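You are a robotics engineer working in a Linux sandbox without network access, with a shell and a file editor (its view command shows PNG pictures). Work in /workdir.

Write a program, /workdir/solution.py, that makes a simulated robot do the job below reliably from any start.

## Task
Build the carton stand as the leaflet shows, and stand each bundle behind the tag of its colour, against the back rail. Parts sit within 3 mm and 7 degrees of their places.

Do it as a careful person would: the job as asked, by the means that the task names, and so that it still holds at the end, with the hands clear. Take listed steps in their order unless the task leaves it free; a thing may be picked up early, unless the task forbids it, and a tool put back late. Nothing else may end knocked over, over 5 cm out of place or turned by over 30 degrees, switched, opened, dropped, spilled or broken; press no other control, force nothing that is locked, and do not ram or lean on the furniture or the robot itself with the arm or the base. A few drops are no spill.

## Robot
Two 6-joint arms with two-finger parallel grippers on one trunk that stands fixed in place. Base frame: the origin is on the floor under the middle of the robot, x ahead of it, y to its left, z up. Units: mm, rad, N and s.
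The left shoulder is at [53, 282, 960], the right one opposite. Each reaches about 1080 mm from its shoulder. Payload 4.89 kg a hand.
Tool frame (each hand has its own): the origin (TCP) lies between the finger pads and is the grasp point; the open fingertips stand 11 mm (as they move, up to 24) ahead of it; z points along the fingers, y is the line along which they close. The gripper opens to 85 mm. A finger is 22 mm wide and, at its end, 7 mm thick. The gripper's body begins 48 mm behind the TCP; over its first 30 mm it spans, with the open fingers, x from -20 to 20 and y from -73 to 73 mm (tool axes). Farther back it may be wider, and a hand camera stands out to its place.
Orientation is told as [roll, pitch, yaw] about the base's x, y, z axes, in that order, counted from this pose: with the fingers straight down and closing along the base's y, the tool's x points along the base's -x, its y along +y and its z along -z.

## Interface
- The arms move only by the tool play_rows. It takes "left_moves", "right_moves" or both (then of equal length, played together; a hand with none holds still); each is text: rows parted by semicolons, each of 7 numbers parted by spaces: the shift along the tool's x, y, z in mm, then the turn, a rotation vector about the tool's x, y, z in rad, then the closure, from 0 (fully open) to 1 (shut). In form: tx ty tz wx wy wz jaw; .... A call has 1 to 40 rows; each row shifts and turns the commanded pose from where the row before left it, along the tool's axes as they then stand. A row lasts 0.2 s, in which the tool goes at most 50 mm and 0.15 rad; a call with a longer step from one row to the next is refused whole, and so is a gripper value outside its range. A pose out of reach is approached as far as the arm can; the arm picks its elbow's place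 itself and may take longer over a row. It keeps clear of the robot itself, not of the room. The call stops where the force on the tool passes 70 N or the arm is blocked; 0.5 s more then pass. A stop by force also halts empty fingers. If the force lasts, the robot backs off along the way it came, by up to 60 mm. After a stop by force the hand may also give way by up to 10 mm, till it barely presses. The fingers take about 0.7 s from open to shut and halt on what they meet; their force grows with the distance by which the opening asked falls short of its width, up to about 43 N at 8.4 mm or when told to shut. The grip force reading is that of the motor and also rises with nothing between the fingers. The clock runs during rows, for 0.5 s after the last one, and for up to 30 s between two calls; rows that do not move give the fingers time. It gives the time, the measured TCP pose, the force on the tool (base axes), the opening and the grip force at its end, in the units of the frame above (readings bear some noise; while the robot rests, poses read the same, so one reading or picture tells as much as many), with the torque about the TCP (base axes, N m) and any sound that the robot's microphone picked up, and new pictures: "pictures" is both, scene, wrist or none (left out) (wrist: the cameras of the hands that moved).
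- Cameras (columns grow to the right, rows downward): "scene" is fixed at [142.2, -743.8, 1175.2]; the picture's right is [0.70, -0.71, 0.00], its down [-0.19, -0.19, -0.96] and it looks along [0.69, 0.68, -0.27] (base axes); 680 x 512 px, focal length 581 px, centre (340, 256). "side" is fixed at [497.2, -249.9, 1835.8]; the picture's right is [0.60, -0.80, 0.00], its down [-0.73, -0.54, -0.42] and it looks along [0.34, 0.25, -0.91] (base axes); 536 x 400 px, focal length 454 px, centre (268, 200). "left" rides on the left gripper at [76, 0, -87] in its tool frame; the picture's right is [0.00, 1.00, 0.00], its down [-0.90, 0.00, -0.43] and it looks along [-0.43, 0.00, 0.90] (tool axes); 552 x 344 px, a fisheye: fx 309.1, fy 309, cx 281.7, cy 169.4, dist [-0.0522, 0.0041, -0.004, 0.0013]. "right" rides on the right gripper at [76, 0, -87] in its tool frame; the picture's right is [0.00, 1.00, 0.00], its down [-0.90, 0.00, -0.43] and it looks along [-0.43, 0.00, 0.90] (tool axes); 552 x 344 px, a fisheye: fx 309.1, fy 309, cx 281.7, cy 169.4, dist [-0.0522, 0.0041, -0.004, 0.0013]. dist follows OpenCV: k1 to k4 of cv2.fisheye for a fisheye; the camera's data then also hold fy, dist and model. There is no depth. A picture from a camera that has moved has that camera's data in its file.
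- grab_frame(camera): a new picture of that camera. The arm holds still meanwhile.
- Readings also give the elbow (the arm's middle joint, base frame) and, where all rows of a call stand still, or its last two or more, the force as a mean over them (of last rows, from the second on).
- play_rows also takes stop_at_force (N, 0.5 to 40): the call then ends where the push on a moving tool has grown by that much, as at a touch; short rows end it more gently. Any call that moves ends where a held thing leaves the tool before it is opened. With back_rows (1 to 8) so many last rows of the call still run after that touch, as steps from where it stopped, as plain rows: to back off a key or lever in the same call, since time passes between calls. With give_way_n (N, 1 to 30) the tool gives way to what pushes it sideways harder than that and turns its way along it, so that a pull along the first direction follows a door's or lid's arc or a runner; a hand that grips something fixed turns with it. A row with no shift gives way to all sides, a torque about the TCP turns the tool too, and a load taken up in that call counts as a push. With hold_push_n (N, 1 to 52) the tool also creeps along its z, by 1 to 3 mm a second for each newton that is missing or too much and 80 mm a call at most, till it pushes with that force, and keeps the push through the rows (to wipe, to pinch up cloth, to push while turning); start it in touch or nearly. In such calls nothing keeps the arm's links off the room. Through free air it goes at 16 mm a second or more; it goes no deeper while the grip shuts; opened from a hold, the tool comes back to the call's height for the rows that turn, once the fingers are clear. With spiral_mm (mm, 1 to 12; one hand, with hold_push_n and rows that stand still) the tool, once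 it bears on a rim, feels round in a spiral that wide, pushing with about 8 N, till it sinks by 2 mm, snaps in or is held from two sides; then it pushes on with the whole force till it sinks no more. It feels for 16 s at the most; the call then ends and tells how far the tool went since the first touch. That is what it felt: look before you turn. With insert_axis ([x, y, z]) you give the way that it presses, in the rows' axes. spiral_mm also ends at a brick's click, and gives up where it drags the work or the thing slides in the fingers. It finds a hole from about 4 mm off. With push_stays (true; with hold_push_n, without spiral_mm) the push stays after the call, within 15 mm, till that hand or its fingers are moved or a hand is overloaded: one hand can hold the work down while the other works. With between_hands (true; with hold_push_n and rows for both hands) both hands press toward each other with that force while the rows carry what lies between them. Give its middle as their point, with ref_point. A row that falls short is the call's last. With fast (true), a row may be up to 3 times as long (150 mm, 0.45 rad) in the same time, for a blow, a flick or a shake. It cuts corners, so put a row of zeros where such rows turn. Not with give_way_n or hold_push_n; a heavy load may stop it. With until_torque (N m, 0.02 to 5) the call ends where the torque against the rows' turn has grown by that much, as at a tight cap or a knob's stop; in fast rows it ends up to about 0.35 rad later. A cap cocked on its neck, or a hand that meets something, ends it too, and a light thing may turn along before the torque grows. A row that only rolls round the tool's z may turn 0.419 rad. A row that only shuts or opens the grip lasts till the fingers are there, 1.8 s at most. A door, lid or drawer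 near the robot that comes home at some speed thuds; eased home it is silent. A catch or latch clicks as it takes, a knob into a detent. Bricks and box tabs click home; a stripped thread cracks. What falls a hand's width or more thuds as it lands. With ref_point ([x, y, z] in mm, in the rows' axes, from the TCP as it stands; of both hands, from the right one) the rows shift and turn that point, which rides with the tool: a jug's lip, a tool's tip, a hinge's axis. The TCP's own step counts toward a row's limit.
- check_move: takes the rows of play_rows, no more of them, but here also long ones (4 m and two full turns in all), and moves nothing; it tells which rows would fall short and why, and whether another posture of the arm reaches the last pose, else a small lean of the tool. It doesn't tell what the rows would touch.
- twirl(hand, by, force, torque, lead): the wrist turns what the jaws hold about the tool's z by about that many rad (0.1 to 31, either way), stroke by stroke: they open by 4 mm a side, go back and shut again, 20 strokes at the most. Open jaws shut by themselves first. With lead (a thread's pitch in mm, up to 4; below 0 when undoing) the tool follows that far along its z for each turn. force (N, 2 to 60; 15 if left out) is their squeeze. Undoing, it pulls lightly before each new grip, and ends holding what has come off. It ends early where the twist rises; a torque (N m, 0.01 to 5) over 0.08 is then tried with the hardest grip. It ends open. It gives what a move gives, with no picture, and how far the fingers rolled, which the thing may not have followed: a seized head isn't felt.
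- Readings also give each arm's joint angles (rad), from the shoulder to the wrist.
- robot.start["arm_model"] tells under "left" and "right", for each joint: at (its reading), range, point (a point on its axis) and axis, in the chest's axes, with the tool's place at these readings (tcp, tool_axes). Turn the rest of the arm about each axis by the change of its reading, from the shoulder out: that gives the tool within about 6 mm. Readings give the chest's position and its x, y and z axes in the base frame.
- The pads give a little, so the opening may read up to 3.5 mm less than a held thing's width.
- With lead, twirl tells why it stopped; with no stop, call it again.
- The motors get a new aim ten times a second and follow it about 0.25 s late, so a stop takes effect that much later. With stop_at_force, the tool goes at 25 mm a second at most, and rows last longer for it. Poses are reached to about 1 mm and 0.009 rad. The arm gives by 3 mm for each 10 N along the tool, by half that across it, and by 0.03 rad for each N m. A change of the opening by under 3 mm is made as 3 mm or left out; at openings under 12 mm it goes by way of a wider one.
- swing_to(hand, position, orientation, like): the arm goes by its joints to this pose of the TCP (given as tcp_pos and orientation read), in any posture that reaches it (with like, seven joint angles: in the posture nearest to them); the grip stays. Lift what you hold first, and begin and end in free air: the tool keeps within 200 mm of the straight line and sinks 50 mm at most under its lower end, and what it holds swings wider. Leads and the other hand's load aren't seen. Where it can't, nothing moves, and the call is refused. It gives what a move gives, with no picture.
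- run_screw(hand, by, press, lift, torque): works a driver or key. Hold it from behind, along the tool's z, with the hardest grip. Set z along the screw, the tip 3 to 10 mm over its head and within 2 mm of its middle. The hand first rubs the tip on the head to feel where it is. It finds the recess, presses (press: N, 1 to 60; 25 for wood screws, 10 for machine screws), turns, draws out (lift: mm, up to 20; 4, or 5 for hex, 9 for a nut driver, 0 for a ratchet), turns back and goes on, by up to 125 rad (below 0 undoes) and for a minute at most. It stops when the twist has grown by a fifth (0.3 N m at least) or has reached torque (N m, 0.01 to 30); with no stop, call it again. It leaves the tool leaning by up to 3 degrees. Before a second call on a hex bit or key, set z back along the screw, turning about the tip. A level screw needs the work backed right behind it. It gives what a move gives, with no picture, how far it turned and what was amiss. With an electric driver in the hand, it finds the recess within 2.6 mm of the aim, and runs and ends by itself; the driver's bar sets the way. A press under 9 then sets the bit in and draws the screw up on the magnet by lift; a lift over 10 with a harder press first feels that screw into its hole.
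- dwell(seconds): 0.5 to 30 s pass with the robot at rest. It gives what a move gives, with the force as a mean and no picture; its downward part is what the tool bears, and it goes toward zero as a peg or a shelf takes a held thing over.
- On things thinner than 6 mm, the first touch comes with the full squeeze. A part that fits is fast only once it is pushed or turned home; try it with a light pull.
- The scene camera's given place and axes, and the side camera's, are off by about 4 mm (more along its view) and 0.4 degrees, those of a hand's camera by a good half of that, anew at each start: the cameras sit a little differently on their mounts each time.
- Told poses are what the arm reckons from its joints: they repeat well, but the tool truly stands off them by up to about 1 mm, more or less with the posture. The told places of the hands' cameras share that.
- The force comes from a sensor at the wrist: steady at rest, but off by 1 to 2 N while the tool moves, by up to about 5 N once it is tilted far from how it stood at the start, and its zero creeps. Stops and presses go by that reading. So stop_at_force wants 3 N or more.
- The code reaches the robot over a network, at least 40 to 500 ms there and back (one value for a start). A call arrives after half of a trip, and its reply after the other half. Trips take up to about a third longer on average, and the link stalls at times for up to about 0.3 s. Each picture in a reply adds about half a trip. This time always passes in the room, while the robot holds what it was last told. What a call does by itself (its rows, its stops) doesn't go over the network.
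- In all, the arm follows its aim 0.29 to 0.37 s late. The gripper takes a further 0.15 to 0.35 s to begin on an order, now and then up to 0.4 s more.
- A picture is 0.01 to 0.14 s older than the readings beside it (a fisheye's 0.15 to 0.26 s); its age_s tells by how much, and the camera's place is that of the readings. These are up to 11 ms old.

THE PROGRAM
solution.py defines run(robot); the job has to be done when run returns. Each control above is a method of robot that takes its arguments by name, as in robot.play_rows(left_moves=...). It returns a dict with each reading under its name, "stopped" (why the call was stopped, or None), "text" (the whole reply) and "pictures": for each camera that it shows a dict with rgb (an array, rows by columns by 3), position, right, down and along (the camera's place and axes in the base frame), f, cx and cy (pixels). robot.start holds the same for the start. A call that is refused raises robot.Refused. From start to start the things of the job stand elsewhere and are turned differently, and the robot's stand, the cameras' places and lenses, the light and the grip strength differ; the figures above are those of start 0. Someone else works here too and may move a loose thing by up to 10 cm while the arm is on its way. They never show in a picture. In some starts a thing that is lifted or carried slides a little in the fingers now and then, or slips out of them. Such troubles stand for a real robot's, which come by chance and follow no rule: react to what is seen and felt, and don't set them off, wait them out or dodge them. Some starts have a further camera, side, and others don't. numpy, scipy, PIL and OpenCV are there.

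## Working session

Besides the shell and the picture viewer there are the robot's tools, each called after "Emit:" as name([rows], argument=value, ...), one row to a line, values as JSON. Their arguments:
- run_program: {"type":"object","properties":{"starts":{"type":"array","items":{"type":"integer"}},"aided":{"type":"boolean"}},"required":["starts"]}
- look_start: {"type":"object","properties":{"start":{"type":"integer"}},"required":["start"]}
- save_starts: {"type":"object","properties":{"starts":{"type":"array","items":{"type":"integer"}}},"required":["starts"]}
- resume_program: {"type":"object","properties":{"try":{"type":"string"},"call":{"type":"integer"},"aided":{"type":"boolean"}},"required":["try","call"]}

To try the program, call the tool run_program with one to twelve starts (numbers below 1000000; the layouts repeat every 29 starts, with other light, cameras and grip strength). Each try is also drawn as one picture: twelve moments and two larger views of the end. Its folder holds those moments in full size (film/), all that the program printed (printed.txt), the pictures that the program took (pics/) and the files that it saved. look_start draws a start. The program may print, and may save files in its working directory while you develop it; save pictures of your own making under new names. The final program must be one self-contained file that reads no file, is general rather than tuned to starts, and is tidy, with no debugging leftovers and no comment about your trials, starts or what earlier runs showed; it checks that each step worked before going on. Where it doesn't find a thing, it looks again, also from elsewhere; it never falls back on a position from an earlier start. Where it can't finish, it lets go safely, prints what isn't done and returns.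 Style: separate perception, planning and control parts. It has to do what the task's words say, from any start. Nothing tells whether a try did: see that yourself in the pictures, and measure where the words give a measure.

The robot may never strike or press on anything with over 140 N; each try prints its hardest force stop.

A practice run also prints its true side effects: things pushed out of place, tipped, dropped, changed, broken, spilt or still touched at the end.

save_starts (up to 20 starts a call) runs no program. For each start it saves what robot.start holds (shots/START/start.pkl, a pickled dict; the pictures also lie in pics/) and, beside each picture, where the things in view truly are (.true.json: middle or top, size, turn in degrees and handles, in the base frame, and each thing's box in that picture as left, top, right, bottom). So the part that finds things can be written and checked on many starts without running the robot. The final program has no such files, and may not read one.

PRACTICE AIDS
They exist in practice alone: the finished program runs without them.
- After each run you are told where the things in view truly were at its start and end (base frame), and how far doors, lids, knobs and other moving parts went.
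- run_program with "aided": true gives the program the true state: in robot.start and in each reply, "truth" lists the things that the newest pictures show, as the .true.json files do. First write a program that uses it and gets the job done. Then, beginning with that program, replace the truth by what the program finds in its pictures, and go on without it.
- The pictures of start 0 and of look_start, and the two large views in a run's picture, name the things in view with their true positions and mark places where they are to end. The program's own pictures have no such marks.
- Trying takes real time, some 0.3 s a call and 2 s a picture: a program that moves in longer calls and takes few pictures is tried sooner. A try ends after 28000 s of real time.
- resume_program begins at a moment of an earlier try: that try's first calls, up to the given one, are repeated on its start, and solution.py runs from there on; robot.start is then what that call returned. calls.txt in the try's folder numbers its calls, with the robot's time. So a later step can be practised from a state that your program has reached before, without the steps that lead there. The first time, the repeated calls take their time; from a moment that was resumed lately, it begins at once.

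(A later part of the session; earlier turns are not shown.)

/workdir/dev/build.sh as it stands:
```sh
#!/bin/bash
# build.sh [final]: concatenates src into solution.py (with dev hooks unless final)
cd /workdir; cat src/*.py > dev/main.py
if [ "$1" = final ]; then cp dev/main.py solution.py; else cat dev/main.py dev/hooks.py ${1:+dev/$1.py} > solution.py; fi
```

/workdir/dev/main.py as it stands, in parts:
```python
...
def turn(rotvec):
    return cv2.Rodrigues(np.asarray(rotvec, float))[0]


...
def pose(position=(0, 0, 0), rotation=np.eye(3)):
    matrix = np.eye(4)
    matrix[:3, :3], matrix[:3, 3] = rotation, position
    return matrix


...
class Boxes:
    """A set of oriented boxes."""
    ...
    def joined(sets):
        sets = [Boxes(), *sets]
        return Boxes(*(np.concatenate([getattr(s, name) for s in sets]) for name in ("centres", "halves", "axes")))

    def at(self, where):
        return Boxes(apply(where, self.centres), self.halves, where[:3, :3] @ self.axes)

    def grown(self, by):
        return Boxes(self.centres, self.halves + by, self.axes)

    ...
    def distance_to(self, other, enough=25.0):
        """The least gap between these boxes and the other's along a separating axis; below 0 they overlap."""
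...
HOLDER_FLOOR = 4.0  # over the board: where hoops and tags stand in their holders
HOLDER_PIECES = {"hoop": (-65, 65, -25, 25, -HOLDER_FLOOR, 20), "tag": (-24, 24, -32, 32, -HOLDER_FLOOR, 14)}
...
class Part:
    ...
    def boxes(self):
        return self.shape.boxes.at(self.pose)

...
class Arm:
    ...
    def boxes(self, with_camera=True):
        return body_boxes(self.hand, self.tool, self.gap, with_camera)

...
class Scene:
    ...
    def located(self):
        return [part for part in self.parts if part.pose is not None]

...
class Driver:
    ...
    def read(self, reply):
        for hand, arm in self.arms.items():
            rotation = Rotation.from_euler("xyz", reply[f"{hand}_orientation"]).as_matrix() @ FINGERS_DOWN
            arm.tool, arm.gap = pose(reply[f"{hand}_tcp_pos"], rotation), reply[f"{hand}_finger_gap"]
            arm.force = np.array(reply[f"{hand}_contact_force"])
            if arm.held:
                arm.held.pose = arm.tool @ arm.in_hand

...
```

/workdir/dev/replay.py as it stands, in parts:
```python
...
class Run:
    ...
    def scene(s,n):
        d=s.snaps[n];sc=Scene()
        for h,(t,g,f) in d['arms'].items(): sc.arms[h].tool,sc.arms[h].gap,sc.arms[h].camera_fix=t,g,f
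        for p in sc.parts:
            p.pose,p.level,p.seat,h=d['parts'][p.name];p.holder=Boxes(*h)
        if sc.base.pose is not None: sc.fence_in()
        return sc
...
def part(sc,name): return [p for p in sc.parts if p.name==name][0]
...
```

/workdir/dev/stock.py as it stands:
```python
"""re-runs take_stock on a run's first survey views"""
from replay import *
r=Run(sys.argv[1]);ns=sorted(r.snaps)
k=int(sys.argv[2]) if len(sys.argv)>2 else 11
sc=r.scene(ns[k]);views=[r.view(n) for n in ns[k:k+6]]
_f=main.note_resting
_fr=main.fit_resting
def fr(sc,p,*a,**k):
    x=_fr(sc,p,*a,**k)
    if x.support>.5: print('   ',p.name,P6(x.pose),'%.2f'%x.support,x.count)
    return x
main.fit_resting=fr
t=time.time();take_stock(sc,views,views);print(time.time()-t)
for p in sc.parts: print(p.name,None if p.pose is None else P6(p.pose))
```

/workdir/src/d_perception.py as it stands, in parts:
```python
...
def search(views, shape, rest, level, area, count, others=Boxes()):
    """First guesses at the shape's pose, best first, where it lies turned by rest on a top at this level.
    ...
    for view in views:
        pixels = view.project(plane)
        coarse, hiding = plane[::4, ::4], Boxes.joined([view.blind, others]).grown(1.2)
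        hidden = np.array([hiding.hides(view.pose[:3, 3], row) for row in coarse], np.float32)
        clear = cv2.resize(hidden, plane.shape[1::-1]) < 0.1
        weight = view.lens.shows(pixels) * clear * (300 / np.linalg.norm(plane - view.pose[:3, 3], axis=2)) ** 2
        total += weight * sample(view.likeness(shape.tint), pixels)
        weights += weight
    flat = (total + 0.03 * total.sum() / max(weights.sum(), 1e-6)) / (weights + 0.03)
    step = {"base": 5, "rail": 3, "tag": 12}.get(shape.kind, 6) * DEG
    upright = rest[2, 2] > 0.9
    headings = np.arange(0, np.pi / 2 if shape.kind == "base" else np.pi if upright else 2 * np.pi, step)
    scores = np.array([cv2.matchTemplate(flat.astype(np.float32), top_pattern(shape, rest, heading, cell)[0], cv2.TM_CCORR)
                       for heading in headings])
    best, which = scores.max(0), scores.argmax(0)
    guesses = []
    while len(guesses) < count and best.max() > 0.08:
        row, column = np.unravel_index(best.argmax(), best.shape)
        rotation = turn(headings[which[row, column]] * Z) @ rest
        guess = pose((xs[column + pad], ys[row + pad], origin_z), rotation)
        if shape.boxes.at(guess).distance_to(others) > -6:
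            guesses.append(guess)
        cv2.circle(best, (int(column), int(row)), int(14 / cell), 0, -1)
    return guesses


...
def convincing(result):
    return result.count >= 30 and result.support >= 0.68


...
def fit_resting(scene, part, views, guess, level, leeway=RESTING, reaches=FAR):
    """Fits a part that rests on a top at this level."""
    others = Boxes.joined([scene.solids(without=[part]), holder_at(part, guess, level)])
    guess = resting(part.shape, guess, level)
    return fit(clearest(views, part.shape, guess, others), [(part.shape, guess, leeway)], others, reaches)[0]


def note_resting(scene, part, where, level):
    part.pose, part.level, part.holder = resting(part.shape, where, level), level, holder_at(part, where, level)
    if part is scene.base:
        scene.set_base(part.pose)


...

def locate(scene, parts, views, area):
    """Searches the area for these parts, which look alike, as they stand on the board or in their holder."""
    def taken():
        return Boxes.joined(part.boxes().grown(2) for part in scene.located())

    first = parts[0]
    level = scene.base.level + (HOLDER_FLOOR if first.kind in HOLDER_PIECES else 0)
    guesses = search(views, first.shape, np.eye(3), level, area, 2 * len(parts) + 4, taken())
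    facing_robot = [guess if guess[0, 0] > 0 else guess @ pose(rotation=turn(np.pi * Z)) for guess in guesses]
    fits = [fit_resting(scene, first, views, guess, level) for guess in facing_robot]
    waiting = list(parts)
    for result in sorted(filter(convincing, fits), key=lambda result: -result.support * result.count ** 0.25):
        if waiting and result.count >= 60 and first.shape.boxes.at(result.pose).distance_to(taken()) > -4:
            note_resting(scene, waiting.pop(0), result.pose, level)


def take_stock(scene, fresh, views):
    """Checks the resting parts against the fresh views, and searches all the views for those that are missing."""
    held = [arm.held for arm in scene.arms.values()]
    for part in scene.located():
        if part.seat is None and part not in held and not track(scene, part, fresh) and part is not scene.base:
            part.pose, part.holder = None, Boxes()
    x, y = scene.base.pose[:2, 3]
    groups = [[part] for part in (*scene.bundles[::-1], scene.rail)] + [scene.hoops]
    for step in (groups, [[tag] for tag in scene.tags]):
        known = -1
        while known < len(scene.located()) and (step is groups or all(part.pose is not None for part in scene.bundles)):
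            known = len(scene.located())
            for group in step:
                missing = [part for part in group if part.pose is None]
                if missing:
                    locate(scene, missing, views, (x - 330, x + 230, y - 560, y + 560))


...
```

View /workdir/dev/a.png

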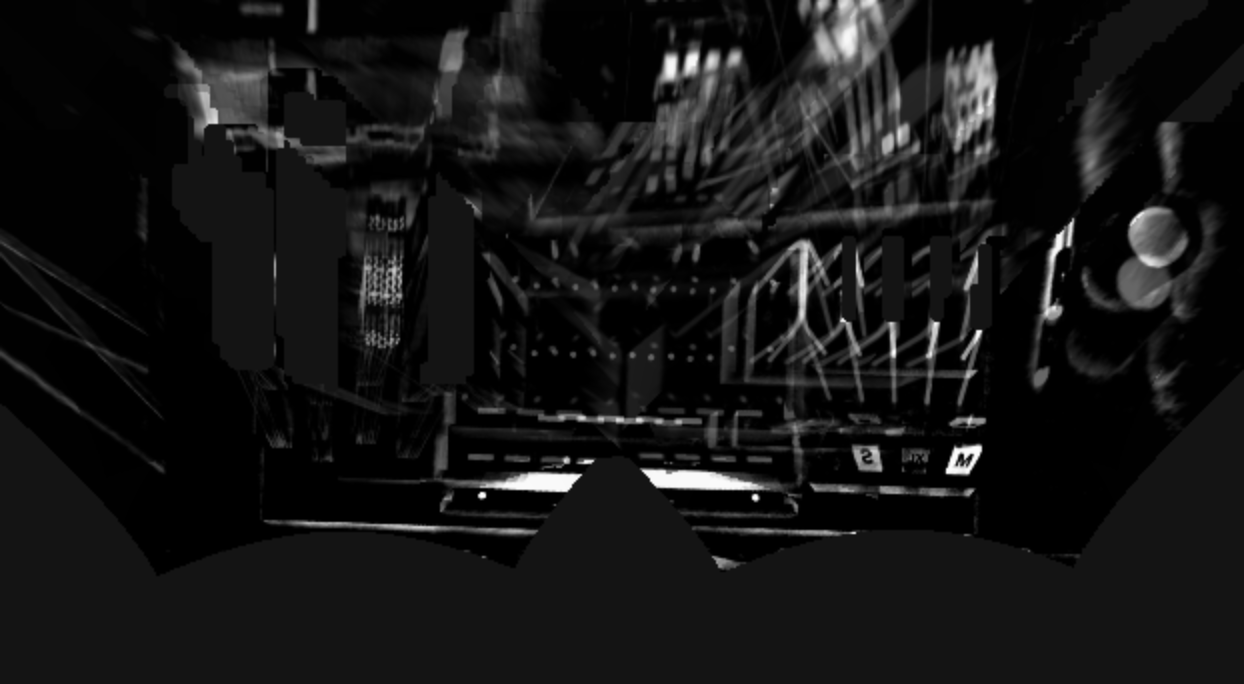

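```bash
cd /workdir; export OMP_NUM_THREADS=1; python - <<'EOF'
p='src/d_perception.py';s=open(p).read()
a=s.index('def locate(scene');b=s.index('def take_stock')
s=s[:a]+'''def locate(scene, parts, views, area):
    """Searches the area for these parts, which look alike, as they stand on the board or in their holder."""
    def taken():
        return Boxes.joined(part.boxes().grown(2) for part in scene.located())

    def accept(result):
        if waiting and shape.boxes.at(result.pose).distance_to(taken()) > -4:
            note_resting(scene, waiting.pop(0), result.pose, level)

    shape, waiting, doubtful = parts[0].shape, list(parts), []
    level = scene.base.level + (HOLDER_FLOOR if shape.kind in HOLDER_PIECES else 0)
    for guess in search(views, shape, np.eye(3), level, area, 30 if shape.kind == "hoop" else 8, taken()):
        if waiting and shape.boxes.at(guess).distance_to(taken()) > -6:
            facing_robot = guess if guess[0, 0] > 0 else guess @ pose(rotation=turn(np.pi * Z))
            result = fit_resting(scene, waiting[0], views, facing_robot, level)
            if result.support > 0.8 and result.count > 100:
                accept(result)
            elif convincing(result) and result.count > 60:
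                doubtful.append(result)
    for result in sorted(doubtful, key=lambda result: -result.support * result.count ** 0.25):
        accept(result)


'''+s[b:]
s=s.replace('''        guess = pose((xs[column + pad], ys[row + pad], origin_z), rotation)
        if shape.boxes.at(guess).distance_to(others) > -6:
            guesses.append(guess)
''','''        guesses.append(pose((xs[column + pad], ys[row + pad], origin_z), rotation))
''')
s=s.replace("    flat = (total + 0.03","    flat = (total + 0.03")
open(p,'w').write(s)
EOF
dev/build.sh; python dev/stock.py 009 | tail -16
```

```text
4.99369478225708
base [898.86 -81.6  780.74   0.    -0.     2.04]
hoop 1 [906.83 233.71 762.54  -0.     0.     2.14]
hoop 2 [908.63 189.03 762.54   0.     0.     1.94]
hoop 3 [905.46 278.59 762.54  -0.     0.     2.19]
hoop 4 [910.49 144.24 762.54   0.     0.     1.97]
hoop 5 [912.22  99.27 762.54   0.     0.     1.94]
back rail [733.98 -87.09 758.74   0.     0.     2.12]
green tag [780.54 151.93 762.74  -0.     0.     1.97]
blue tag [776.47 279.47 762.74  -0.     0.     1.34]
orange tag [782.88  87.99 762.74   0.     0.     2.33]
red tag [778.49 215.25 762.74  -0.     0.     2.11]
green bundle [ 896.96 -322.62  758.74    0.      0.      1.81]
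blue bundle [ 901.47 -454.92  758.74    0.     -0.      2.01]
orange bundle [ 895.09 -256.88  758.74   -0.     -0.      1.95]
red bundle [ 899.75 -388.97  758.74    0.     -0.      1.94]
```

Emit:
run_program(starts=[0])

```text
start 0: the program ran to its end; ended at 911 s after 481 calls; force stops 0; side effects: none; picture: runs/010_start0/film.png
truly, at the start (base frame, mm): stand base middle [898.0, -81.0, 778.0], turned -88.0 degrees; wire hoop middle [905.0, 279.0, 805.0], turned -88.0 degrees; wire hoop middle [907.0, 234.0, 805.0], turned -88.0 degrees; wire hoop middle [909.0, 189.0, 805.0], turned -88.0 degrees; wire hoop middle [910.0, 144.0, 805.0], turned -88.0 degrees; wire hoop middle [912.0, 99.0, 805.0], turned -88.0 degrees; back rail middle [733.0, -87.0, 772.0], turned -88.0 degrees; green size tag middle [780.0, 152.0, 787.0], turned -88.0 degrees; green-banded bundle middle [897.0, -323.0, 808.0], turned -88.0 degrees; blue size tag middle [775.0, 280.0, 787.0], turned -88.0 degrees; blue-banded bundle middle [901.0, -455.0, 813.0], turned -88.0 degrees; orange size tag middle [782.0, 88.0, 787.0], turned -88.0 degrees; orange-banded bundle middle [894.0, -257.0, 819.0], turned -88.0 degrees; red size tag middle [778.0, 216.0, 787.0], turned -88.0 degrees; red-banded bundle middle [899.0, -389.0, 826.0], turned -88.0 degrees; tag holder middle [779.0, 184.0, 767.0], turned -88.0 degrees
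truly, at the end (base frame, mm): stand base middle [898.0, -81.0, 778.0], turned -88.0 degrees; wire hoop middle [919.0, 23.0, 803.0], turned -88.0 degrees; wire hoop middle [921.0, -29.0, 803.0], turned -88.0 degrees; wire hoop middle [923.0, -80.0, 803.0], turned -88.0 degrees; wire hoop middle [925.0, -130.0, 803.0], turned -88.0 degrees; wire hoop middle [927.0, -184.0, 803.0], turned -88.0 degrees; back rail middle [1009.0, -78.0, 794.0], turned -88.0 degrees; green size tag middle [789.0, -8.0, 785.0], turned -88.0 degrees; green-banded bundle middle [897.0, -323.0, 808.0], turned -88.0 degrees; blue size tag middle [775.0, 279.0, 787.0], turned -88.0 degrees; blue-banded bundle middle [901.0, -455.0, 813.0], turned -88.0 degrees; orange size tag middle [782.0, 88.0, 787.0], turned -88.0 degrees; orange-banded bundle middle [894.0, -257.0, 819.0], turned -88.0 degrees; red size tag middle [778.0, 216.0, 787.0], turned -88.0 degrees; red-banded bundle middle [899.0, -389.0, 826.0], turned -88.0 degrees; tag holder middle [779.0, 184.0, 767.0], turned -88.0 degrees
lt  1 roll   67/  67 str 738/742 room 9.0/9.0 open 24/24 lean 0 cpu 43
[466   878s]    play left 2  at [789.5  -6.4 864.3] err [ 0.06 -0.09 -0.27  0.2  -0.01  0.19] F [-0.3 -0.4 -0.9] gap 24.0 0.0  
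[467   880s]    play left 3  at [789.6  -6.5 864.4] err [ 0.14 -0.15 -0.06  0.12 -0.    0.11] F [-0.4 -0.2 -0.5] gap 24.0 0.0  
[468   883s]    play left 12 {'stop_at_force': 6} at [789.3  -7.  813.9] err [-0.4   0.03 -0.67  0.2  -0.01  0.19] F [-0.4  0.   0.2] gap 24.0 0.1  
[469   885s]    play left 3  at [789.4  -6.9 813.9] err [-0.3   0.13 -0.67 -0.09  0.27  0.18] F [-0.2 -0.3  0. ] gap 5.9 41.4  
[470   888s]    play left 10  at [789.7  -7.5 853.8] err [ 0.   -0.47 -0.77 -0.1   0.38  0.18] F [-0.9  0.  -1.8] gap 5.9 42.0  
[470   888s] PUT  green tag     left  cost  3.0 site [-0.  0. 40.] w 5 tilt  1 roll   67/  67 str 746/742 room 8.6/8.6 open 23/23 lean 0 cpu 43
[471   890s]    play left 2  at [789.   -8.5 845.3] err [-0.48 -0.6  -0.9  -0.04  0.13 -0.16] F [ 0.1 -0.5 -0.3] gap 5.9 40.6  
[473   890s]    fit base yellow [472, 473] sup 0.96 n 96 moved [ 0.02  0.11 -0.42 -0.1  -0.12  0.02] sd [0.48 0.5  0.55 0.2  0.22 0.11]
[473   890s]    fit tag green [472, 473] sup 0.90 n 89 moved [-0.1   0.52 -1.37  0.57 -0.11  0.91] sd [0.53 0.77 0.66 0.87 0.3  0.96]
[474   892s]    play left 4 {'stop_at_force': 8} at [789.   -8.2 840.2] err [-0.55 -0.5  -0.1  -0.12  0.11  0.1 ] F [-0.7 -0.1  0. ] gap 5.9 41.0  
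[475   896s]    play left 14 {'stop_at_force': 8} at [789.6  -7.9 816. ] err [ 0.05 -0.2   0.2  -0.06 -0.06  0.22] F [1.2 1.8 1.6] gap 5.9 40.8  
[476   898s]    play left 3  at [789.1  -8.4 815.3] err [-0.45 -0.7  -0.5  -0.06 -0.06  0.22] F [-1.2  0.1 -0.5] gap 24.0 0.1  
[477   901s]    play left 9  at [789.1  -8.2 865.4] err [-0.68 -0.58 -0.39 -0.06 -0.06  0.22] F [-0.1 -0.6 -1. ] gap 24.0 0.0  
[479   901s]    fit base yellow [478, 479] sup 0.95 n 127 moved [-0.01  0.06 -0.34 -0.06 -0.13  0.02] sd [0.48 0.5  0.55 0.21 0.22 0.09]
[479   901s]    fit tag green [478, 479] sup 0.99 n 84 moved [-0.05 -0.46 -2.88 -0.59 -0.03 -0.27] sd [0.73 1.26 0.77 1.78 0.67 0.55]
[479   901s] SEAT green tag [-0.07 -0.46 -2.22 -0.52  0.12 -0.29] base [898.56 -81.96 780.63  -0.    -0.     2.12]
[480   906s]    play left 16  at [ 499.2  334.6 1038.2] err [-0.8  -1.4  -0.43  0.29  0.    0.  ] F [-0.1 -0.7 -0.3] gap 24.0 0.1  
[481   911s]    play right 20  at [ 499.3 -336.7 1037.2] err [-0.7  -0.7  -1.43  0.17 -0.   -0.34] F [-0.9 -1.1  1.2] gap 28.9 0.0  
[481   911s] END cpu 44
```

```bash
cd /workdir; grep -v "^.*play" runs/010*/printed.txt | sed -n '/PLAN/,$p' | cut -c1-190 | head -75
```

```text
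[ 36    86s] PLAN hoop 5        right cost  5.5 site [ 0.  0. 83.] w 6 tilt 30 roll   22/   5 str 793/679 room 9.2/4.4 open 24/17 lean 0 cpu 10
[ 39    97s]    fit hoop dark [39] sup 0.85 n 86 moved [-0.01 -0.27 -0.02  0.01 -0.    0.03] sd [0.79 0.51 0.5  0.14 0.17 0.17]
[ 42   105s] PUT  hoop 5        right cost  6.6 site [-0. -1. 83.] w 5 tilt 30 roll   22/   5 str 795/678 room 3.9/3.9 open 16/16 lean 0 cpu 10
[ 46   114s]    fit base yellow [45, 46] sup 1.00 n 261 moved [-0.49 -0.27  0.59  0.02  0.05 -0.06] sd [0.46 0.45 0.42 0.1  0.1  0.07]
[ 46   114s]    fit hoop dark [45, 46] sup 0.95 n 133 moved [-0.7  -0.23  0.21  0.25 -0.15 -0.06] sd [0.51 0.48 0.5  0.14 0.27 0.22]
[ 52   124s]    fit base yellow [51, 52] sup 1.00 n 247 moved [-0.02  0.09  0.59  0.01  0.05  0.02] sd [0.46 0.45 0.42 0.1  0.11 0.07]
[ 52   124s]    fit hoop dark [51, 52] sup 0.90 n 166 moved [ 0.31  0.1  -0.1  -0.05  0.01 -0.16] sd [0.56 0.54 0.49 0.24 0.37 0.16]
[ 52   124s] SEAT hoop 5 [ 0.3  -0.01 -0.64 -0.07 -0.04 -0.19] base [898.38 -81.79 780.63   0.     0.     2.01]
[ 52   124s] PLAN hoop 4        right cost  5.0 site [ 0.  0. 83.] w 6 tilt 40 roll   23/   7 str 795/667 room 9.2/9.2 open 24/24 lean 0 cpu 10
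[ 56   135s]    fit hoop dark [56] sup 0.54 n 83 moved [-0.03 -0.28 -0.02  0.02 -0.   -0.01] sd [0.79 0.52 0.5  0.14 0.17 0.22]
[ 56   135s]    fit hoop dark [56] sup 0.80 n 81 moved [-0.8  -0.81 -0.08 -0.15 -0.01 -0.28] sd [3.79 0.72 0.97 0.22 0.34 0.22]
[ 59   143s] PUT  hoop 4        right cost  3.7 site [ 1. -0. 83.] w 5 tilt 40 roll   23/   7 str 797/668 room 8.7/8.7 open 23/23 lean 0 cpu 11
[ 63   151s]    fit base yellow [62, 63] sup 1.00 n 254 moved [-0.12 -0.13  0.45  0.03  0.02  0.01] sd [0.46 0.46 0.41 0.09 0.1  0.08]
[ 63   151s]    fit hoop dark [62, 63] sup 0.95 n 124 moved [ 0.45 -0.37 -0.29  0.27 -0.03 -0.18] sd [0.51 0.47 0.51 0.14 0.28 0.25]
[ 69   162s]    fit base yellow [68, 69] sup 1.00 n 247 moved [ 0.07  0.05  0.43  0.06  0.03 -0.01] sd [0.46 0.46 0.41 0.09 0.1  0.08]
[ 69   162s]    fit hoop dark [68, 69] sup 0.92 n 154 moved [ 0.62 -0.84 -0.19 -4.09 -0.13  0.  ] sd [0.56 0.52 0.48 0.24 0.36 0.15]
[ 69   162s] SEAT hoop 4 [ 0.53 -0.93 -0.55 -4.16 -0.02  0.01] base [898.33 -81.87 780.63   0.     0.     2.01]
[ 69   162s] PLAN hoop 2        left  cost  4.2 site [ 0.  0. 83.] w 6 tilt 30 roll   -9/ -25 str 662/796 room 9.2/9.2 open 24/24 lean 0 cpu 11
[ 72   170s]    fit hoop dark [72] sup 0.85 n 86 moved [ 0.06 -0.08  0.   -0.03  0.   -0.06] sd [0.79 0.51 0.5  0.14 0.17 0.16]
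[ 75   178s] PUT  hoop 2        left  cost  3.7 site [-0.  0. 84.] w 5 tilt 30 roll   -9/ -25 str 665/795 room 9.1/9.1 open 23/23 lean 0 cpu 11
[ 80   190s]    fit base yellow [79, 80] sup 1.00 n 226 moved [ 0.65 -0.05 -0.21  0.03 -0.04  0.04] sd [0.47 0.47 0.43 0.11 0.13 0.09]
[ 80   190s]    fit hoop dark [79, 80] sup 0.70 n 135 moved [ 0.72 -0.62  0.03  0.06  0.   -0.53] sd [0.53 0.55 0.68 0.15 0.36 0.4 ]
[ 86   201s]    fit base yellow [85, 86] sup 1.00 n 203 moved [ 0.05 -0.14 -0.22  0.02  0.01 -0.01] sd [0.49 0.49 0.43 0.12 0.13 0.1 ]
[ 86   201s]    fit hoop dark [85, 86] sup 0.83 n 166 moved [-0.08 -0.16 -1.4  -0.12 -0.12  0.3 ] sd [0.64 0.56 0.57 0.25 0.5  0.17]
[ 86   201s] SEAT hoop 2 [-0.13 -0.01 -1.18 -0.15 -0.12  0.32] base [899.03 -82.07 780.63   0.     0.     2.03]
[ 86   201s] PLAN hoop 1        left  cost  3.7 site [ 0.  0. 83.] w 6 tilt 20 roll   -6/ -22 str 684/798 room 9.2/9.2 open 24/24 lean 0 cpu 13
[ 89   206s]    fit hoop dark [89] sup 0.97 n 87 moved [ 0.13  0.13  0.02 -0.07  0.   -0.25] sd [0.78 0.51 0.5  0.14 0.17 0.15]
[ 92   214s] PUT  hoop 1        left  cost  3.5 site [-0.  0. 83.] w 5 tilt 20 roll   -6/ -23 str 689/798 room 9.1/9.1 open 23/23 lean 0 cpu 13
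[ 96   220s]    fit base yellow [95, 96] sup 1.00 n 218 moved [-0.23  0.1  -0.4   0.05 -0.04  0.03] sd [0.48 0.47 0.44 0.12 0.13 0.08]
[ 96   220s]    fit hoop dark [95, 96] sup 0.82 n 147 moved [ 0.27 -0.39 -0.25  0.15  0.19  0.05] sd [0.53 0.5  0.52 0.15 0.3  0.24]
[102   231s]    fit base yellow [101, 102] sup 1.00 n 197 moved [-0.04 -0.1  -0.4   0.07 -0.06 -0.01] sd [0.51 0.49 0.44 0.14 0.13 0.09]
[102   231s]    fit hoop dark [101, 102] sup 0.98 n 169 moved [ 0.04 -0.38 -1.44 -0.26 -0.18  0.24] sd [0.63 0.54 0.52 0.23 0.43 0.14]
[102   231s] SEAT hoop 1 [ 0.04 -0.3  -1.13 -0.33 -0.11  0.25] base [898.77 -82.07 780.63   0.    -0.     2.06]
[102   231s] PLAN hoop 3        left  cost  3.1 site [ 0.  0. 83.] w 6 tilt 20 roll   -3/ -19 str 673/771 room 9.2/9.2 open 24/24 lean 0 cpu 14
[105   236s]    fit hoop dark [105] sup 0.98 n 84 moved [ 0.14  0.14  0.03 -0.03  0.   -0.21] sd [0.78 0.51 0.5  0.14 0.17 0.14]
[108   244s] PUT  hoop 3        left  cost  2.9 site [-1. -0. 83.] w 5 tilt 20 roll   -3/ -20 str 677/770 room 9.1/9.1 open 23/23 lean 0 cpu 14
[112   252s]    fit base yellow [111, 112] sup 0.99 n 159 moved [ 0.14 -0.07 -0.35  0.01 -0.04 -0.01] sd [0.55 0.49 0.51 0.2  0.18 0.11]
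[112   252s]    fit hoop dark [111, 112] sup 0.79 n 150 moved [ 0.44 -0.06 -1.08  0.38 -0.19 -0.05] sd [0.58 0.5  0.59 0.15 0.3  0.25]
[118   262s]    fit base yellow [117, 118] sup 0.99 n 149 moved [-0.06 -0.09 -0.42  0.03 -0.07 -0.  ] sd [0.61 0.5  0.51 0.18 0.18 0.1 ]
[118   262s]    fit hoop dark [117, 118] sup 0.97 n 155 moved [-0.27 -0.27 -1.23 -0.25 -0.07  0.03] sd [0.7  0.56 0.65 0.25 0.52 0.14]
[118   262s] SEAT hoop 3 [-0.26 -0.18 -0.88 -0.27  0.02  0.03] base [898.86 -82.23 780.63   0.    -0.     2.04]
[118   262s] PLAN back rail     right cost 28.1 site [  0. -65.  21.] w18 tilt 20 roll   92/  91 str 593/809 room 6.9/4.6 open 36/29 lean 14 cpu 15
[121   268s]    fit rail grey [121] sup 1.00 n 69 moved [-0.42 -0.43  0.08 -0.   -0.01 -0.01] sd [0.5  0.54 0.48 0.17 0.17 0.11]
[124   275s] PUT  back rail     right cost 26.6 site [  0. -65.  21.] w18 tilt 20 roll   92/  92 str 595/808 room 4.8/4.8 open 29/29 lean 14 cpu 15
[129   290s]    fit base yellow [128, 129] sup 0.99 n 122 moved [-0.08  0.29  0.13 -0.    0.03 -0.06] sd [0.58 0.58 0.63 0.26 0.25 0.13]
[129   290s]    fit rail grey [128, 129] sup 0.96 n 99 moved [0.65 0.29 1.78 0.46 0.05 0.17] sd [0.76 0.59 1.   0.57 1.14 0.23]
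[135   300s]    fit base yellow [134, 135] sup 0.99 n 152 moved [-0.16 -0.45 -0.16  0.01  0.    0.03] sd [0.53 0.51 0.55 0.21 0.23 0.11]
[135   300s]    fit rail grey [134, 135] sup 1.00 n 104 moved [ 0.31 -0.95 -0.52 -0.49 -0.49 -0.1 ] sd [0.8  0.52 0.94 0.52 1.41 0.25]
[135   300s] SEAT back rail [ 0.45 -0.57 -0.36 -0.52 -0.47 -0.13] base [898.62 -82.39 780.63   0.     0.     2.02]
[135   300s] PLAN green tag     left  cost  3.0 site [ 0.  0. 41.] w 6 tilt  0 roll   78/  67 str 664/742 room 9.0/9.0 open 24/24 lean 0 cpu 17
[138   310s]    fit tag green [138] sup 0.98 n 58 moved [ 0.1   0.44 -0.09 -0.01 -0.01  0.05] sd [0.5  0.6  0.48 0.17 0.16 0.35]
[141   318s] PUT  green tag     left  cost  2.9 site [ 0. -0. 41.] w 5 tilt  0 roll   77/  67 str 669/742 room 8.8/8.8 open 23/23 lean 0 cpu 17
[145   328s]    fit base yellow [144, 145] sup 0.95 n 98 moved [-0.05  0.42 -0.3  -0.09 -0.19  0.04] sd [0.48 0.49 0.54 0.2  0.21 0.1 ]
[145   328s]    fit tag green [144, 145] sup 0.89 n 89 moved [ 0.36 -0.85 -1.24  0.04 -0.24  1.06] sd [0.54 0.81 0.7  0.93 0.28 1.04]
[151   338s]    fit base yellow [150, 151] sup 0.94 n 124 moved [ 0.18 -0.07 -0.21 -0.11 -0.13  0.02] sd [0.48 0.5  0.55 0.21 0.22 0.1 ]
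[151   338s]    fit tag green [150, 151] sup 0.97 n 86 moved [ 0.37  0.15 -2.89 -0.74 -0.62 -1.02] sd [0.72 1.22 0.75 1.69 0.64 0.53]
[151   338s] SEAT green tag [ 0.19  0.29 -2.29 -0.65 -0.46 -1.04] base [898.74 -82.04 780.63  -0.    -0.     2.08]
[151   338s] PLAN green tag     left  cost  3.0 site [ 0.  0. 41.] w 6 tilt  1 roll   68/  67 str 738/742 room 9.0/9.0 open 24/24 lean 0 cpu 18
[156   350s] PUT  green tag     left  cost  2.9 site [-0. -0. 42.] w 5 tilt  1 roll   68/  67 str 744/742 room 8.9/8.9 open 23/23 lean 0 cpu 18
[159   351s]    fit base yellow [158, 159] sup 0.95 n 102 moved [-0.06 -0.07 -0.24 -0.12 -0.16 -0.02] sd [0.48 0.5  0.53 0.2  0.2  0.1 ]
[159   351s]    fit tag green [158, 159] sup 0.90 n 91 moved [ 0.06  0.33 -0.98  0.35 -0.12  0.55] sd [0.58 0.83 0.88 0.92 0.28 1.21]
[165   363s]    fit base yellow [164, 165] sup 0.96 n 125 moved [-0.02  0.04 -0.24 -0.12 -0.12  0.02] sd [0.48 0.5  0.55 0.21 0.22 0.1 ]
[165   363s]    fit tag green [164, 165] sup 0.96 n 85 moved [-0.21 -0.36 -2.87 -0.34 -0.41 -0.46] sd [0.72 1.26 0.78 1.75 0.65 0.52]
[165   363s] SEAT green tag [-0.21 -0.31 -2.25 -0.23 -0.29 -0.48] base [898.66 -82.07 780.63  -0.    -0.     2.07]
[165   363s] PLAN green tag     left  cost  3.0 site [ 0.  0. 41.] w 6 tilt  0 roll   67/  67 str 740/742 room 9.0/9.0 open 24/24 lean 0 cpu 19
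[170   375s] PUT  green tag     left  cost  2.8 site [ 0. -0. 41.] w 5 tilt  0 roll   67/  67 str 746/742 room 8.9/8.9 open 23/23 lean 0 cpu 19
[173   376s]    fit base yellow [172, 173] sup 0.94 n 95 moved [-0.05  0.13 -0.48 -0.08 -0.19 -0.02] sd [0.48 0.5  0.56 0.21 0.22 0.1 ]
[173   376s]    fit tag green [172, 173] sup 0.93 n 89 moved [ 0.17  0.36 -0.79  0.21 -0.28  0.5 ] sd [0.55 0.79 0.74 0.88 0.28 1.06]
[179   387s]    fit base yellow [178, 179] sup 0.95 n 123 moved [-0.14 -0.1  -0.29 -0.08 -0.14  0.02] sd [0.48 0.5  0.54 0.21 0.21 0.1 ]
[179   387s]    fit tag green [178, 179] sup 0.98 n 84 moved [ 0.01 -0.25 -2.98 -0.14 -0.63 -0.47] sd [0.73 1.22 0.76 1.66 0.66 0.54]
[179   387s] SEAT green tag [ 0.12 -0.1  -2.32 -0.09 -0.48 -0.49] base [898.47 -82.04 780.63  -0.    -0.     2.07]
[179   387s] PLAN green tag     left  cost  3.0 site [ 0.  0. 41.] w 6 tilt  0 roll   67/  67 str 739/742 room 9.0/9.0 open 24/24 lean 0 cpu 21
[184   399s] PUT  green tag     left  cost  2.9 site [ 0.  0. 41.] w 5 tilt  0 roll   67/  67 str 746/743 room 8.8/8.8 open 23/23 lean 0 cpu 21
[187   400s]    fit base yellow [186, 187] sup 0.97 n 95 moved [ 0.11  0.02 -0.34 -0.11 -0.17  0.01] sd [0.49 0.5  0.56 0.21 0.22 0.11]
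[187   400s]    fit tag green [186, 187] sup 0.92 n 89 moved [ 0.6   0.32 -0.75 -0.03 -0.29  0.45] sd [0.55 0.79 0.76 0.87 0.26 1.09]
```

```bash
cd /workdir; grep "play" runs/010*/printed.txt | awk -F'[][ ]+' '($2>=40 && $2<=68) || ($2>=81&&$2<=84) || ($2>=122&&$2<=133)|| ($2>=139&&$2<=149)' | cut -c1-200
```

```text
[ 40   101s]    play right 12 {'stop_at_force': 6} at [905.8  98.2 856.7] err [-0.16 -0.68 -0.2   0.   -0.08 -0.11] F [-0.2  0.3  0.7] gap 24.0 0.0  
[ 41   103s]    play right 3  at [905.7  98.3 856.8] err [-0.26 -0.58 -0.1   0.   -0.08 -0.11] F [-0.1  0.3  0.9] gap 5.9 41.6  
[ 42   105s]    play right 8  at [906.2  98.4 886.3] err [ 0.24 -0.48 -0.6   0.   -0.08 -0.11] F [ 0.4  0.8 -0.6] gap 5.9 41.1  
[ 43   109s]    play right 13  at [ 920.3 -185.9  885.3] err [-0.42 -0.44  0.3  -0.    0.06 -0.17] F [ 0.1  1.3 -0.5] gap 5.9 41.6  
[ 44   114s]    play left 18  at [924.2 -81.5 856.3] err [-0.19  0.43 -0.25  0.1   0.02 -0.19] F [-1.3 -0.6  0.3] gap 85.3 0.0  
[ 47   116s]    play right 4 {'stop_at_force': 8} at [ 921.  -185.2  879.8] err [-0.15 -0.04 -0.3   0.22 -0.26 -0.17] F [-0.2  0.8 -0.2] gap 5.9 41.4  
[ 48   120s]    play right 14 {'stop_at_force': 8} at [ 921.1 -185.2  854.7] err [-0.05 -0.04  0.37  0.22 -0.26 -0.17] F [-0.1  0.7  0.6] gap 5.9 41.9  
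[ 49   122s]    play right 3  at [ 921.4 -185.3  854. ] err [ 0.25 -0.14 -0.33  0.22 -0.26 -0.17] F [0.2 0.9 0.3] gap 16.7 0.1  
[ 50   124s]    play right 9  at [ 896.3 -185.9  897.4] err [ 0.2   0.11 -0.19  0.22 -0.14 -0.11] F [0.2 0.1 0.4] gap 16.7 0.1  
[ 53   130s]    play left 19  at [ 499.2  335.9 1037.6] err [-0.8  -0.1  -1.03  0.11  0.11  0.11] F [-0.5 -1.2 -0.4] gap 85.3 0.0  
[ 54   133s]    play right 12  at [868.2 142.8 892.5] err [-1.9  -0.08 -1.38 -0.    0.12  0.08] F [-0.6  0.3  0.7] gap 16.7 0.1  
[ 55   135s]    play right 3  at [868.2 142.7 892.6] err [ 0.   -0.1   0.1  -0.38 -0.42 -0.05] F [-0.1  0.5  0.3] gap 24.0 0.2  
[ 57   138s]    play right 12 {'stop_at_force': 6} at [902.3 142.9 855.4] err [ 0.88 -0.29 -0.17 -0.39 -0.24  0.31] F [-0.5  0.3  0. ] gap 24.0 0.0  
[ 58   140s]    play right 3  at [902.3 142.9 855.6] err [ 0.88 -0.29  0.03 -0.39 -0.23 -0.21] F [-0.6  0.6  0.6] gap 5.9 40.8  
[ 59   143s]    play right 8  at [902.6 143.  886.1] err [ 1.18 -0.19  0.53 -0.38 -0.35 -0.21] F [-0.2  0.8 -0.7] gap 5.9 41.8  
[ 60   146s]    play right 13  at [ 919.3 -134.3  885.6] err [ 1.73 -0.84  1.8   0.18 -0.17  0.3 ] F [-0.1  0.7 -0.3] gap 5.9 41.5  
[ 61   151s]    play left 18  at [924.9 -30.3 859. ] err [ 0.49 -0.02  0.92 -0.09 -0.2  -0.19] F [-1.4 -0.6  0.2] gap 85.3 0.1  
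[ 64   154s]    play right 4 {'stop_at_force': 8} at [ 917.2 -131.9  880.5] err [ 0.09  0.95 -0.1  -0.36 -0.26  0.08] F [-0.4  0.6  0.1] gap 5.9 41.4  
[ 65   158s]    play right 15 {'stop_at_force': 8} at [ 917.4 -132.7  853.5] err [ 0.29  0.15 -0.01 -0.27 -0.25  0.04] F [-0.5  0.9  0.7] gap 5.9 42.0  
[ 66   160s]    play right 3  at [ 917.4 -132.7  853.5] err [ 0.29  0.15 -0.01 -0.27 -0.25  0.04] F [-0.1  0.8  0.4] gap 24.0 0.0  
[ 67   162s]    play right 8  at [ 885.6 -133.2  891.4] err [ 0.77  0.41 -0.29 -0.36 -0.26 -0.04] F [0.4 0.7 0. ] gap 24.0 0.1  
[ 81   193s]    play left 4 {'stop_at_force': 8} at [917.5 -80.8 881.7] err [ 1.04 -0.23  0.5   0.03  0.1  -0.05] F [-0.9 -0.3  0.1] gap 5.9 41.1  
[ 82   196s]    play left 15 {'stop_at_force': 8} at [916.4 -80.5 855.7] err [-0.06  0.07  1.13  0.03  0.1  -0.05] F [-0.7  0.  -0.5] gap 5.9 41.4  
[ 83   198s]    play left 3  at [916.4 -80.5 855.8] err [-0.06  0.07  1.23  0.03  0.16 -0.1 ] F [-0.7  0.1  0.2] gap 24.0 0.0  
[ 84   201s]    play left 8  at [890.9 -81.5 898.2] err [-0.43  0.02  0.41  0.03  0.16 -0.05] F [-0.1 -0.5 -0.3] gap 24.0 0.1  
[122   272s]    play right 12 {'stop_at_force': 6} at [ 736.4 -157.1  792.1] err [ 0.22  0.03  0.07 -0.   -0.11 -0.23] F [-0.5 -0.5  0.2] gap 35.9 0.1  
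[123   274s]    play right 3  at [ 736.4 -157.1  792.2] err [ 0.22  0.03  0.17 -0.   -0.11 -0.23] F [-1.1 -0.7  0.9] gap 18.1 43.0  
[124   275s]    play right 5  at [ 736.6 -157.   812.5] err [ 0.42  0.13  0.47 -0.11 -0.11 -0.23] F [-1.1 -0.8 -1. ] gap 18.1 42.5  
[125   280s]    play left 17  at [ 498.6  335.3 1038.8] err [-1.4  -0.7   0.17 -0.   -0.    0.  ] F [-0.2 -1.3  0.1] gap 24.0 0.0  
[126   285s]    play right 21  at [1005.9 -147.9  847.5] err [ 0.15  0.05 -0.59  0.01  0.35  0.21] F [-0.4 -0.8 -0.2] gap 18.1 43.1  
[127   290s]    play left 19  at [925.8   8.4 937.9] err [-0.25 -0.58  0.25  0.09 -0.02  0.02] F [-1.1 -0.4  0. ] gap 24.0 0.1  
[130   293s]    play right 4 {'stop_at_force': 8} at [1004.6 -147.4  842.6] err [-0.15  0.37  0.1   0.    0.04  0.01] F [-0.7 -0.3 -0.1] gap 18.1 43.0  
[131   295s]    play right 9 {'stop_at_force': 8} at [1004.1 -147.5  826.5] err [-0.65  0.27 -0.46 -0.01  0.15  0.04] F [-1.3 -0.7 -0.1] gap 18.1 42.9  
[132   297s]    play right 3  at [1004.1 -147.5  826.5] err [-0.65  0.27 -0.46 -0.01  0.15  0.04] F [-0.9 -0.8  0.2] gap 28.9 0.0  
[133   300s]    play right 9  at [ 994.1 -164.8  871.8] err [ 0.25  0.47 -0.71 -0.01  0.15  0.04] F [-0.2 -0.9 -0.2] gap 28.9 0.1  
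[139   314s]    play left 12 {'stop_at_force': 6} at [780.9 152.4 816.9] err [ 0.19 -0.13  0.03  0.    0.    0.03] F [-0.6 -0.1  0.5] gap 24.0 0.2  
[140   316s]    play left 3  at [780.9 152.4 816.9] err [ 0.19 -0.13  0.03  0.    0.    0.03] F [-0.4 -0.7 -0.1] gap 5.9 41.0  
[141   318s]    play left 8  at [780.6 152.5 847.2] err [-0.11 -0.03  0.33  0.    0.    0.03] F [-0.5 -0.4 -0.4] gap 5.9 41.6  
[142   322s]    play left 17  at [789.8  -8.4 846.6] err [-0.32 -0.1  -0.3  -0.   -0.    0.17] F [-0.4 -0.3  0.4] gap 5.9 41.0  
[143   328s]    play right 18  at [735.3 -95.2 848.6] err [-0.37  1.05 -0.36 -0.08 -0.1  -0.22] F [-1.4 -0.6  0.8] gap 28.9 0.2  
[146   330s]    play left 4 {'stop_at_force': 8} at [790.   -6.7 841.7] err [ 0.32  0.27  0.    0.13 -0.05  0.1 ] F [-0.3 -1.2  0.4] gap 5.9 41.1  
[147   334s]    play left 14 {'stop_at_force': 8} at [789.8  -6.7 817. ] err [ 0.12  0.27  0.64  0.13 -0.05  0.1 ] F [-0.3  0.5  0.1] gap 5.9 40.9  
[148   336s]    play left 3  at [789.8  -6.7 817. ] err [ 0.12  0.27  0.64  0.13 -0.05  0.1 ] F [-0.3  0.5  0.2] gap 24.0 0.0  
[149   338s]    play left 8  at [790.1  -6.9 867. ] err [ 0.42  0.07  0.64  0.13 -0.05  0.1 ] F [-0.8 -0.8  0. ] gap 24.0 0.1  
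```

```bash
cd /workdir; export OMP_NUM_THREADS=1; python dev/replay.py 010 62 68 69 128 129 134 144 145 150
```

```text
(no output)
```

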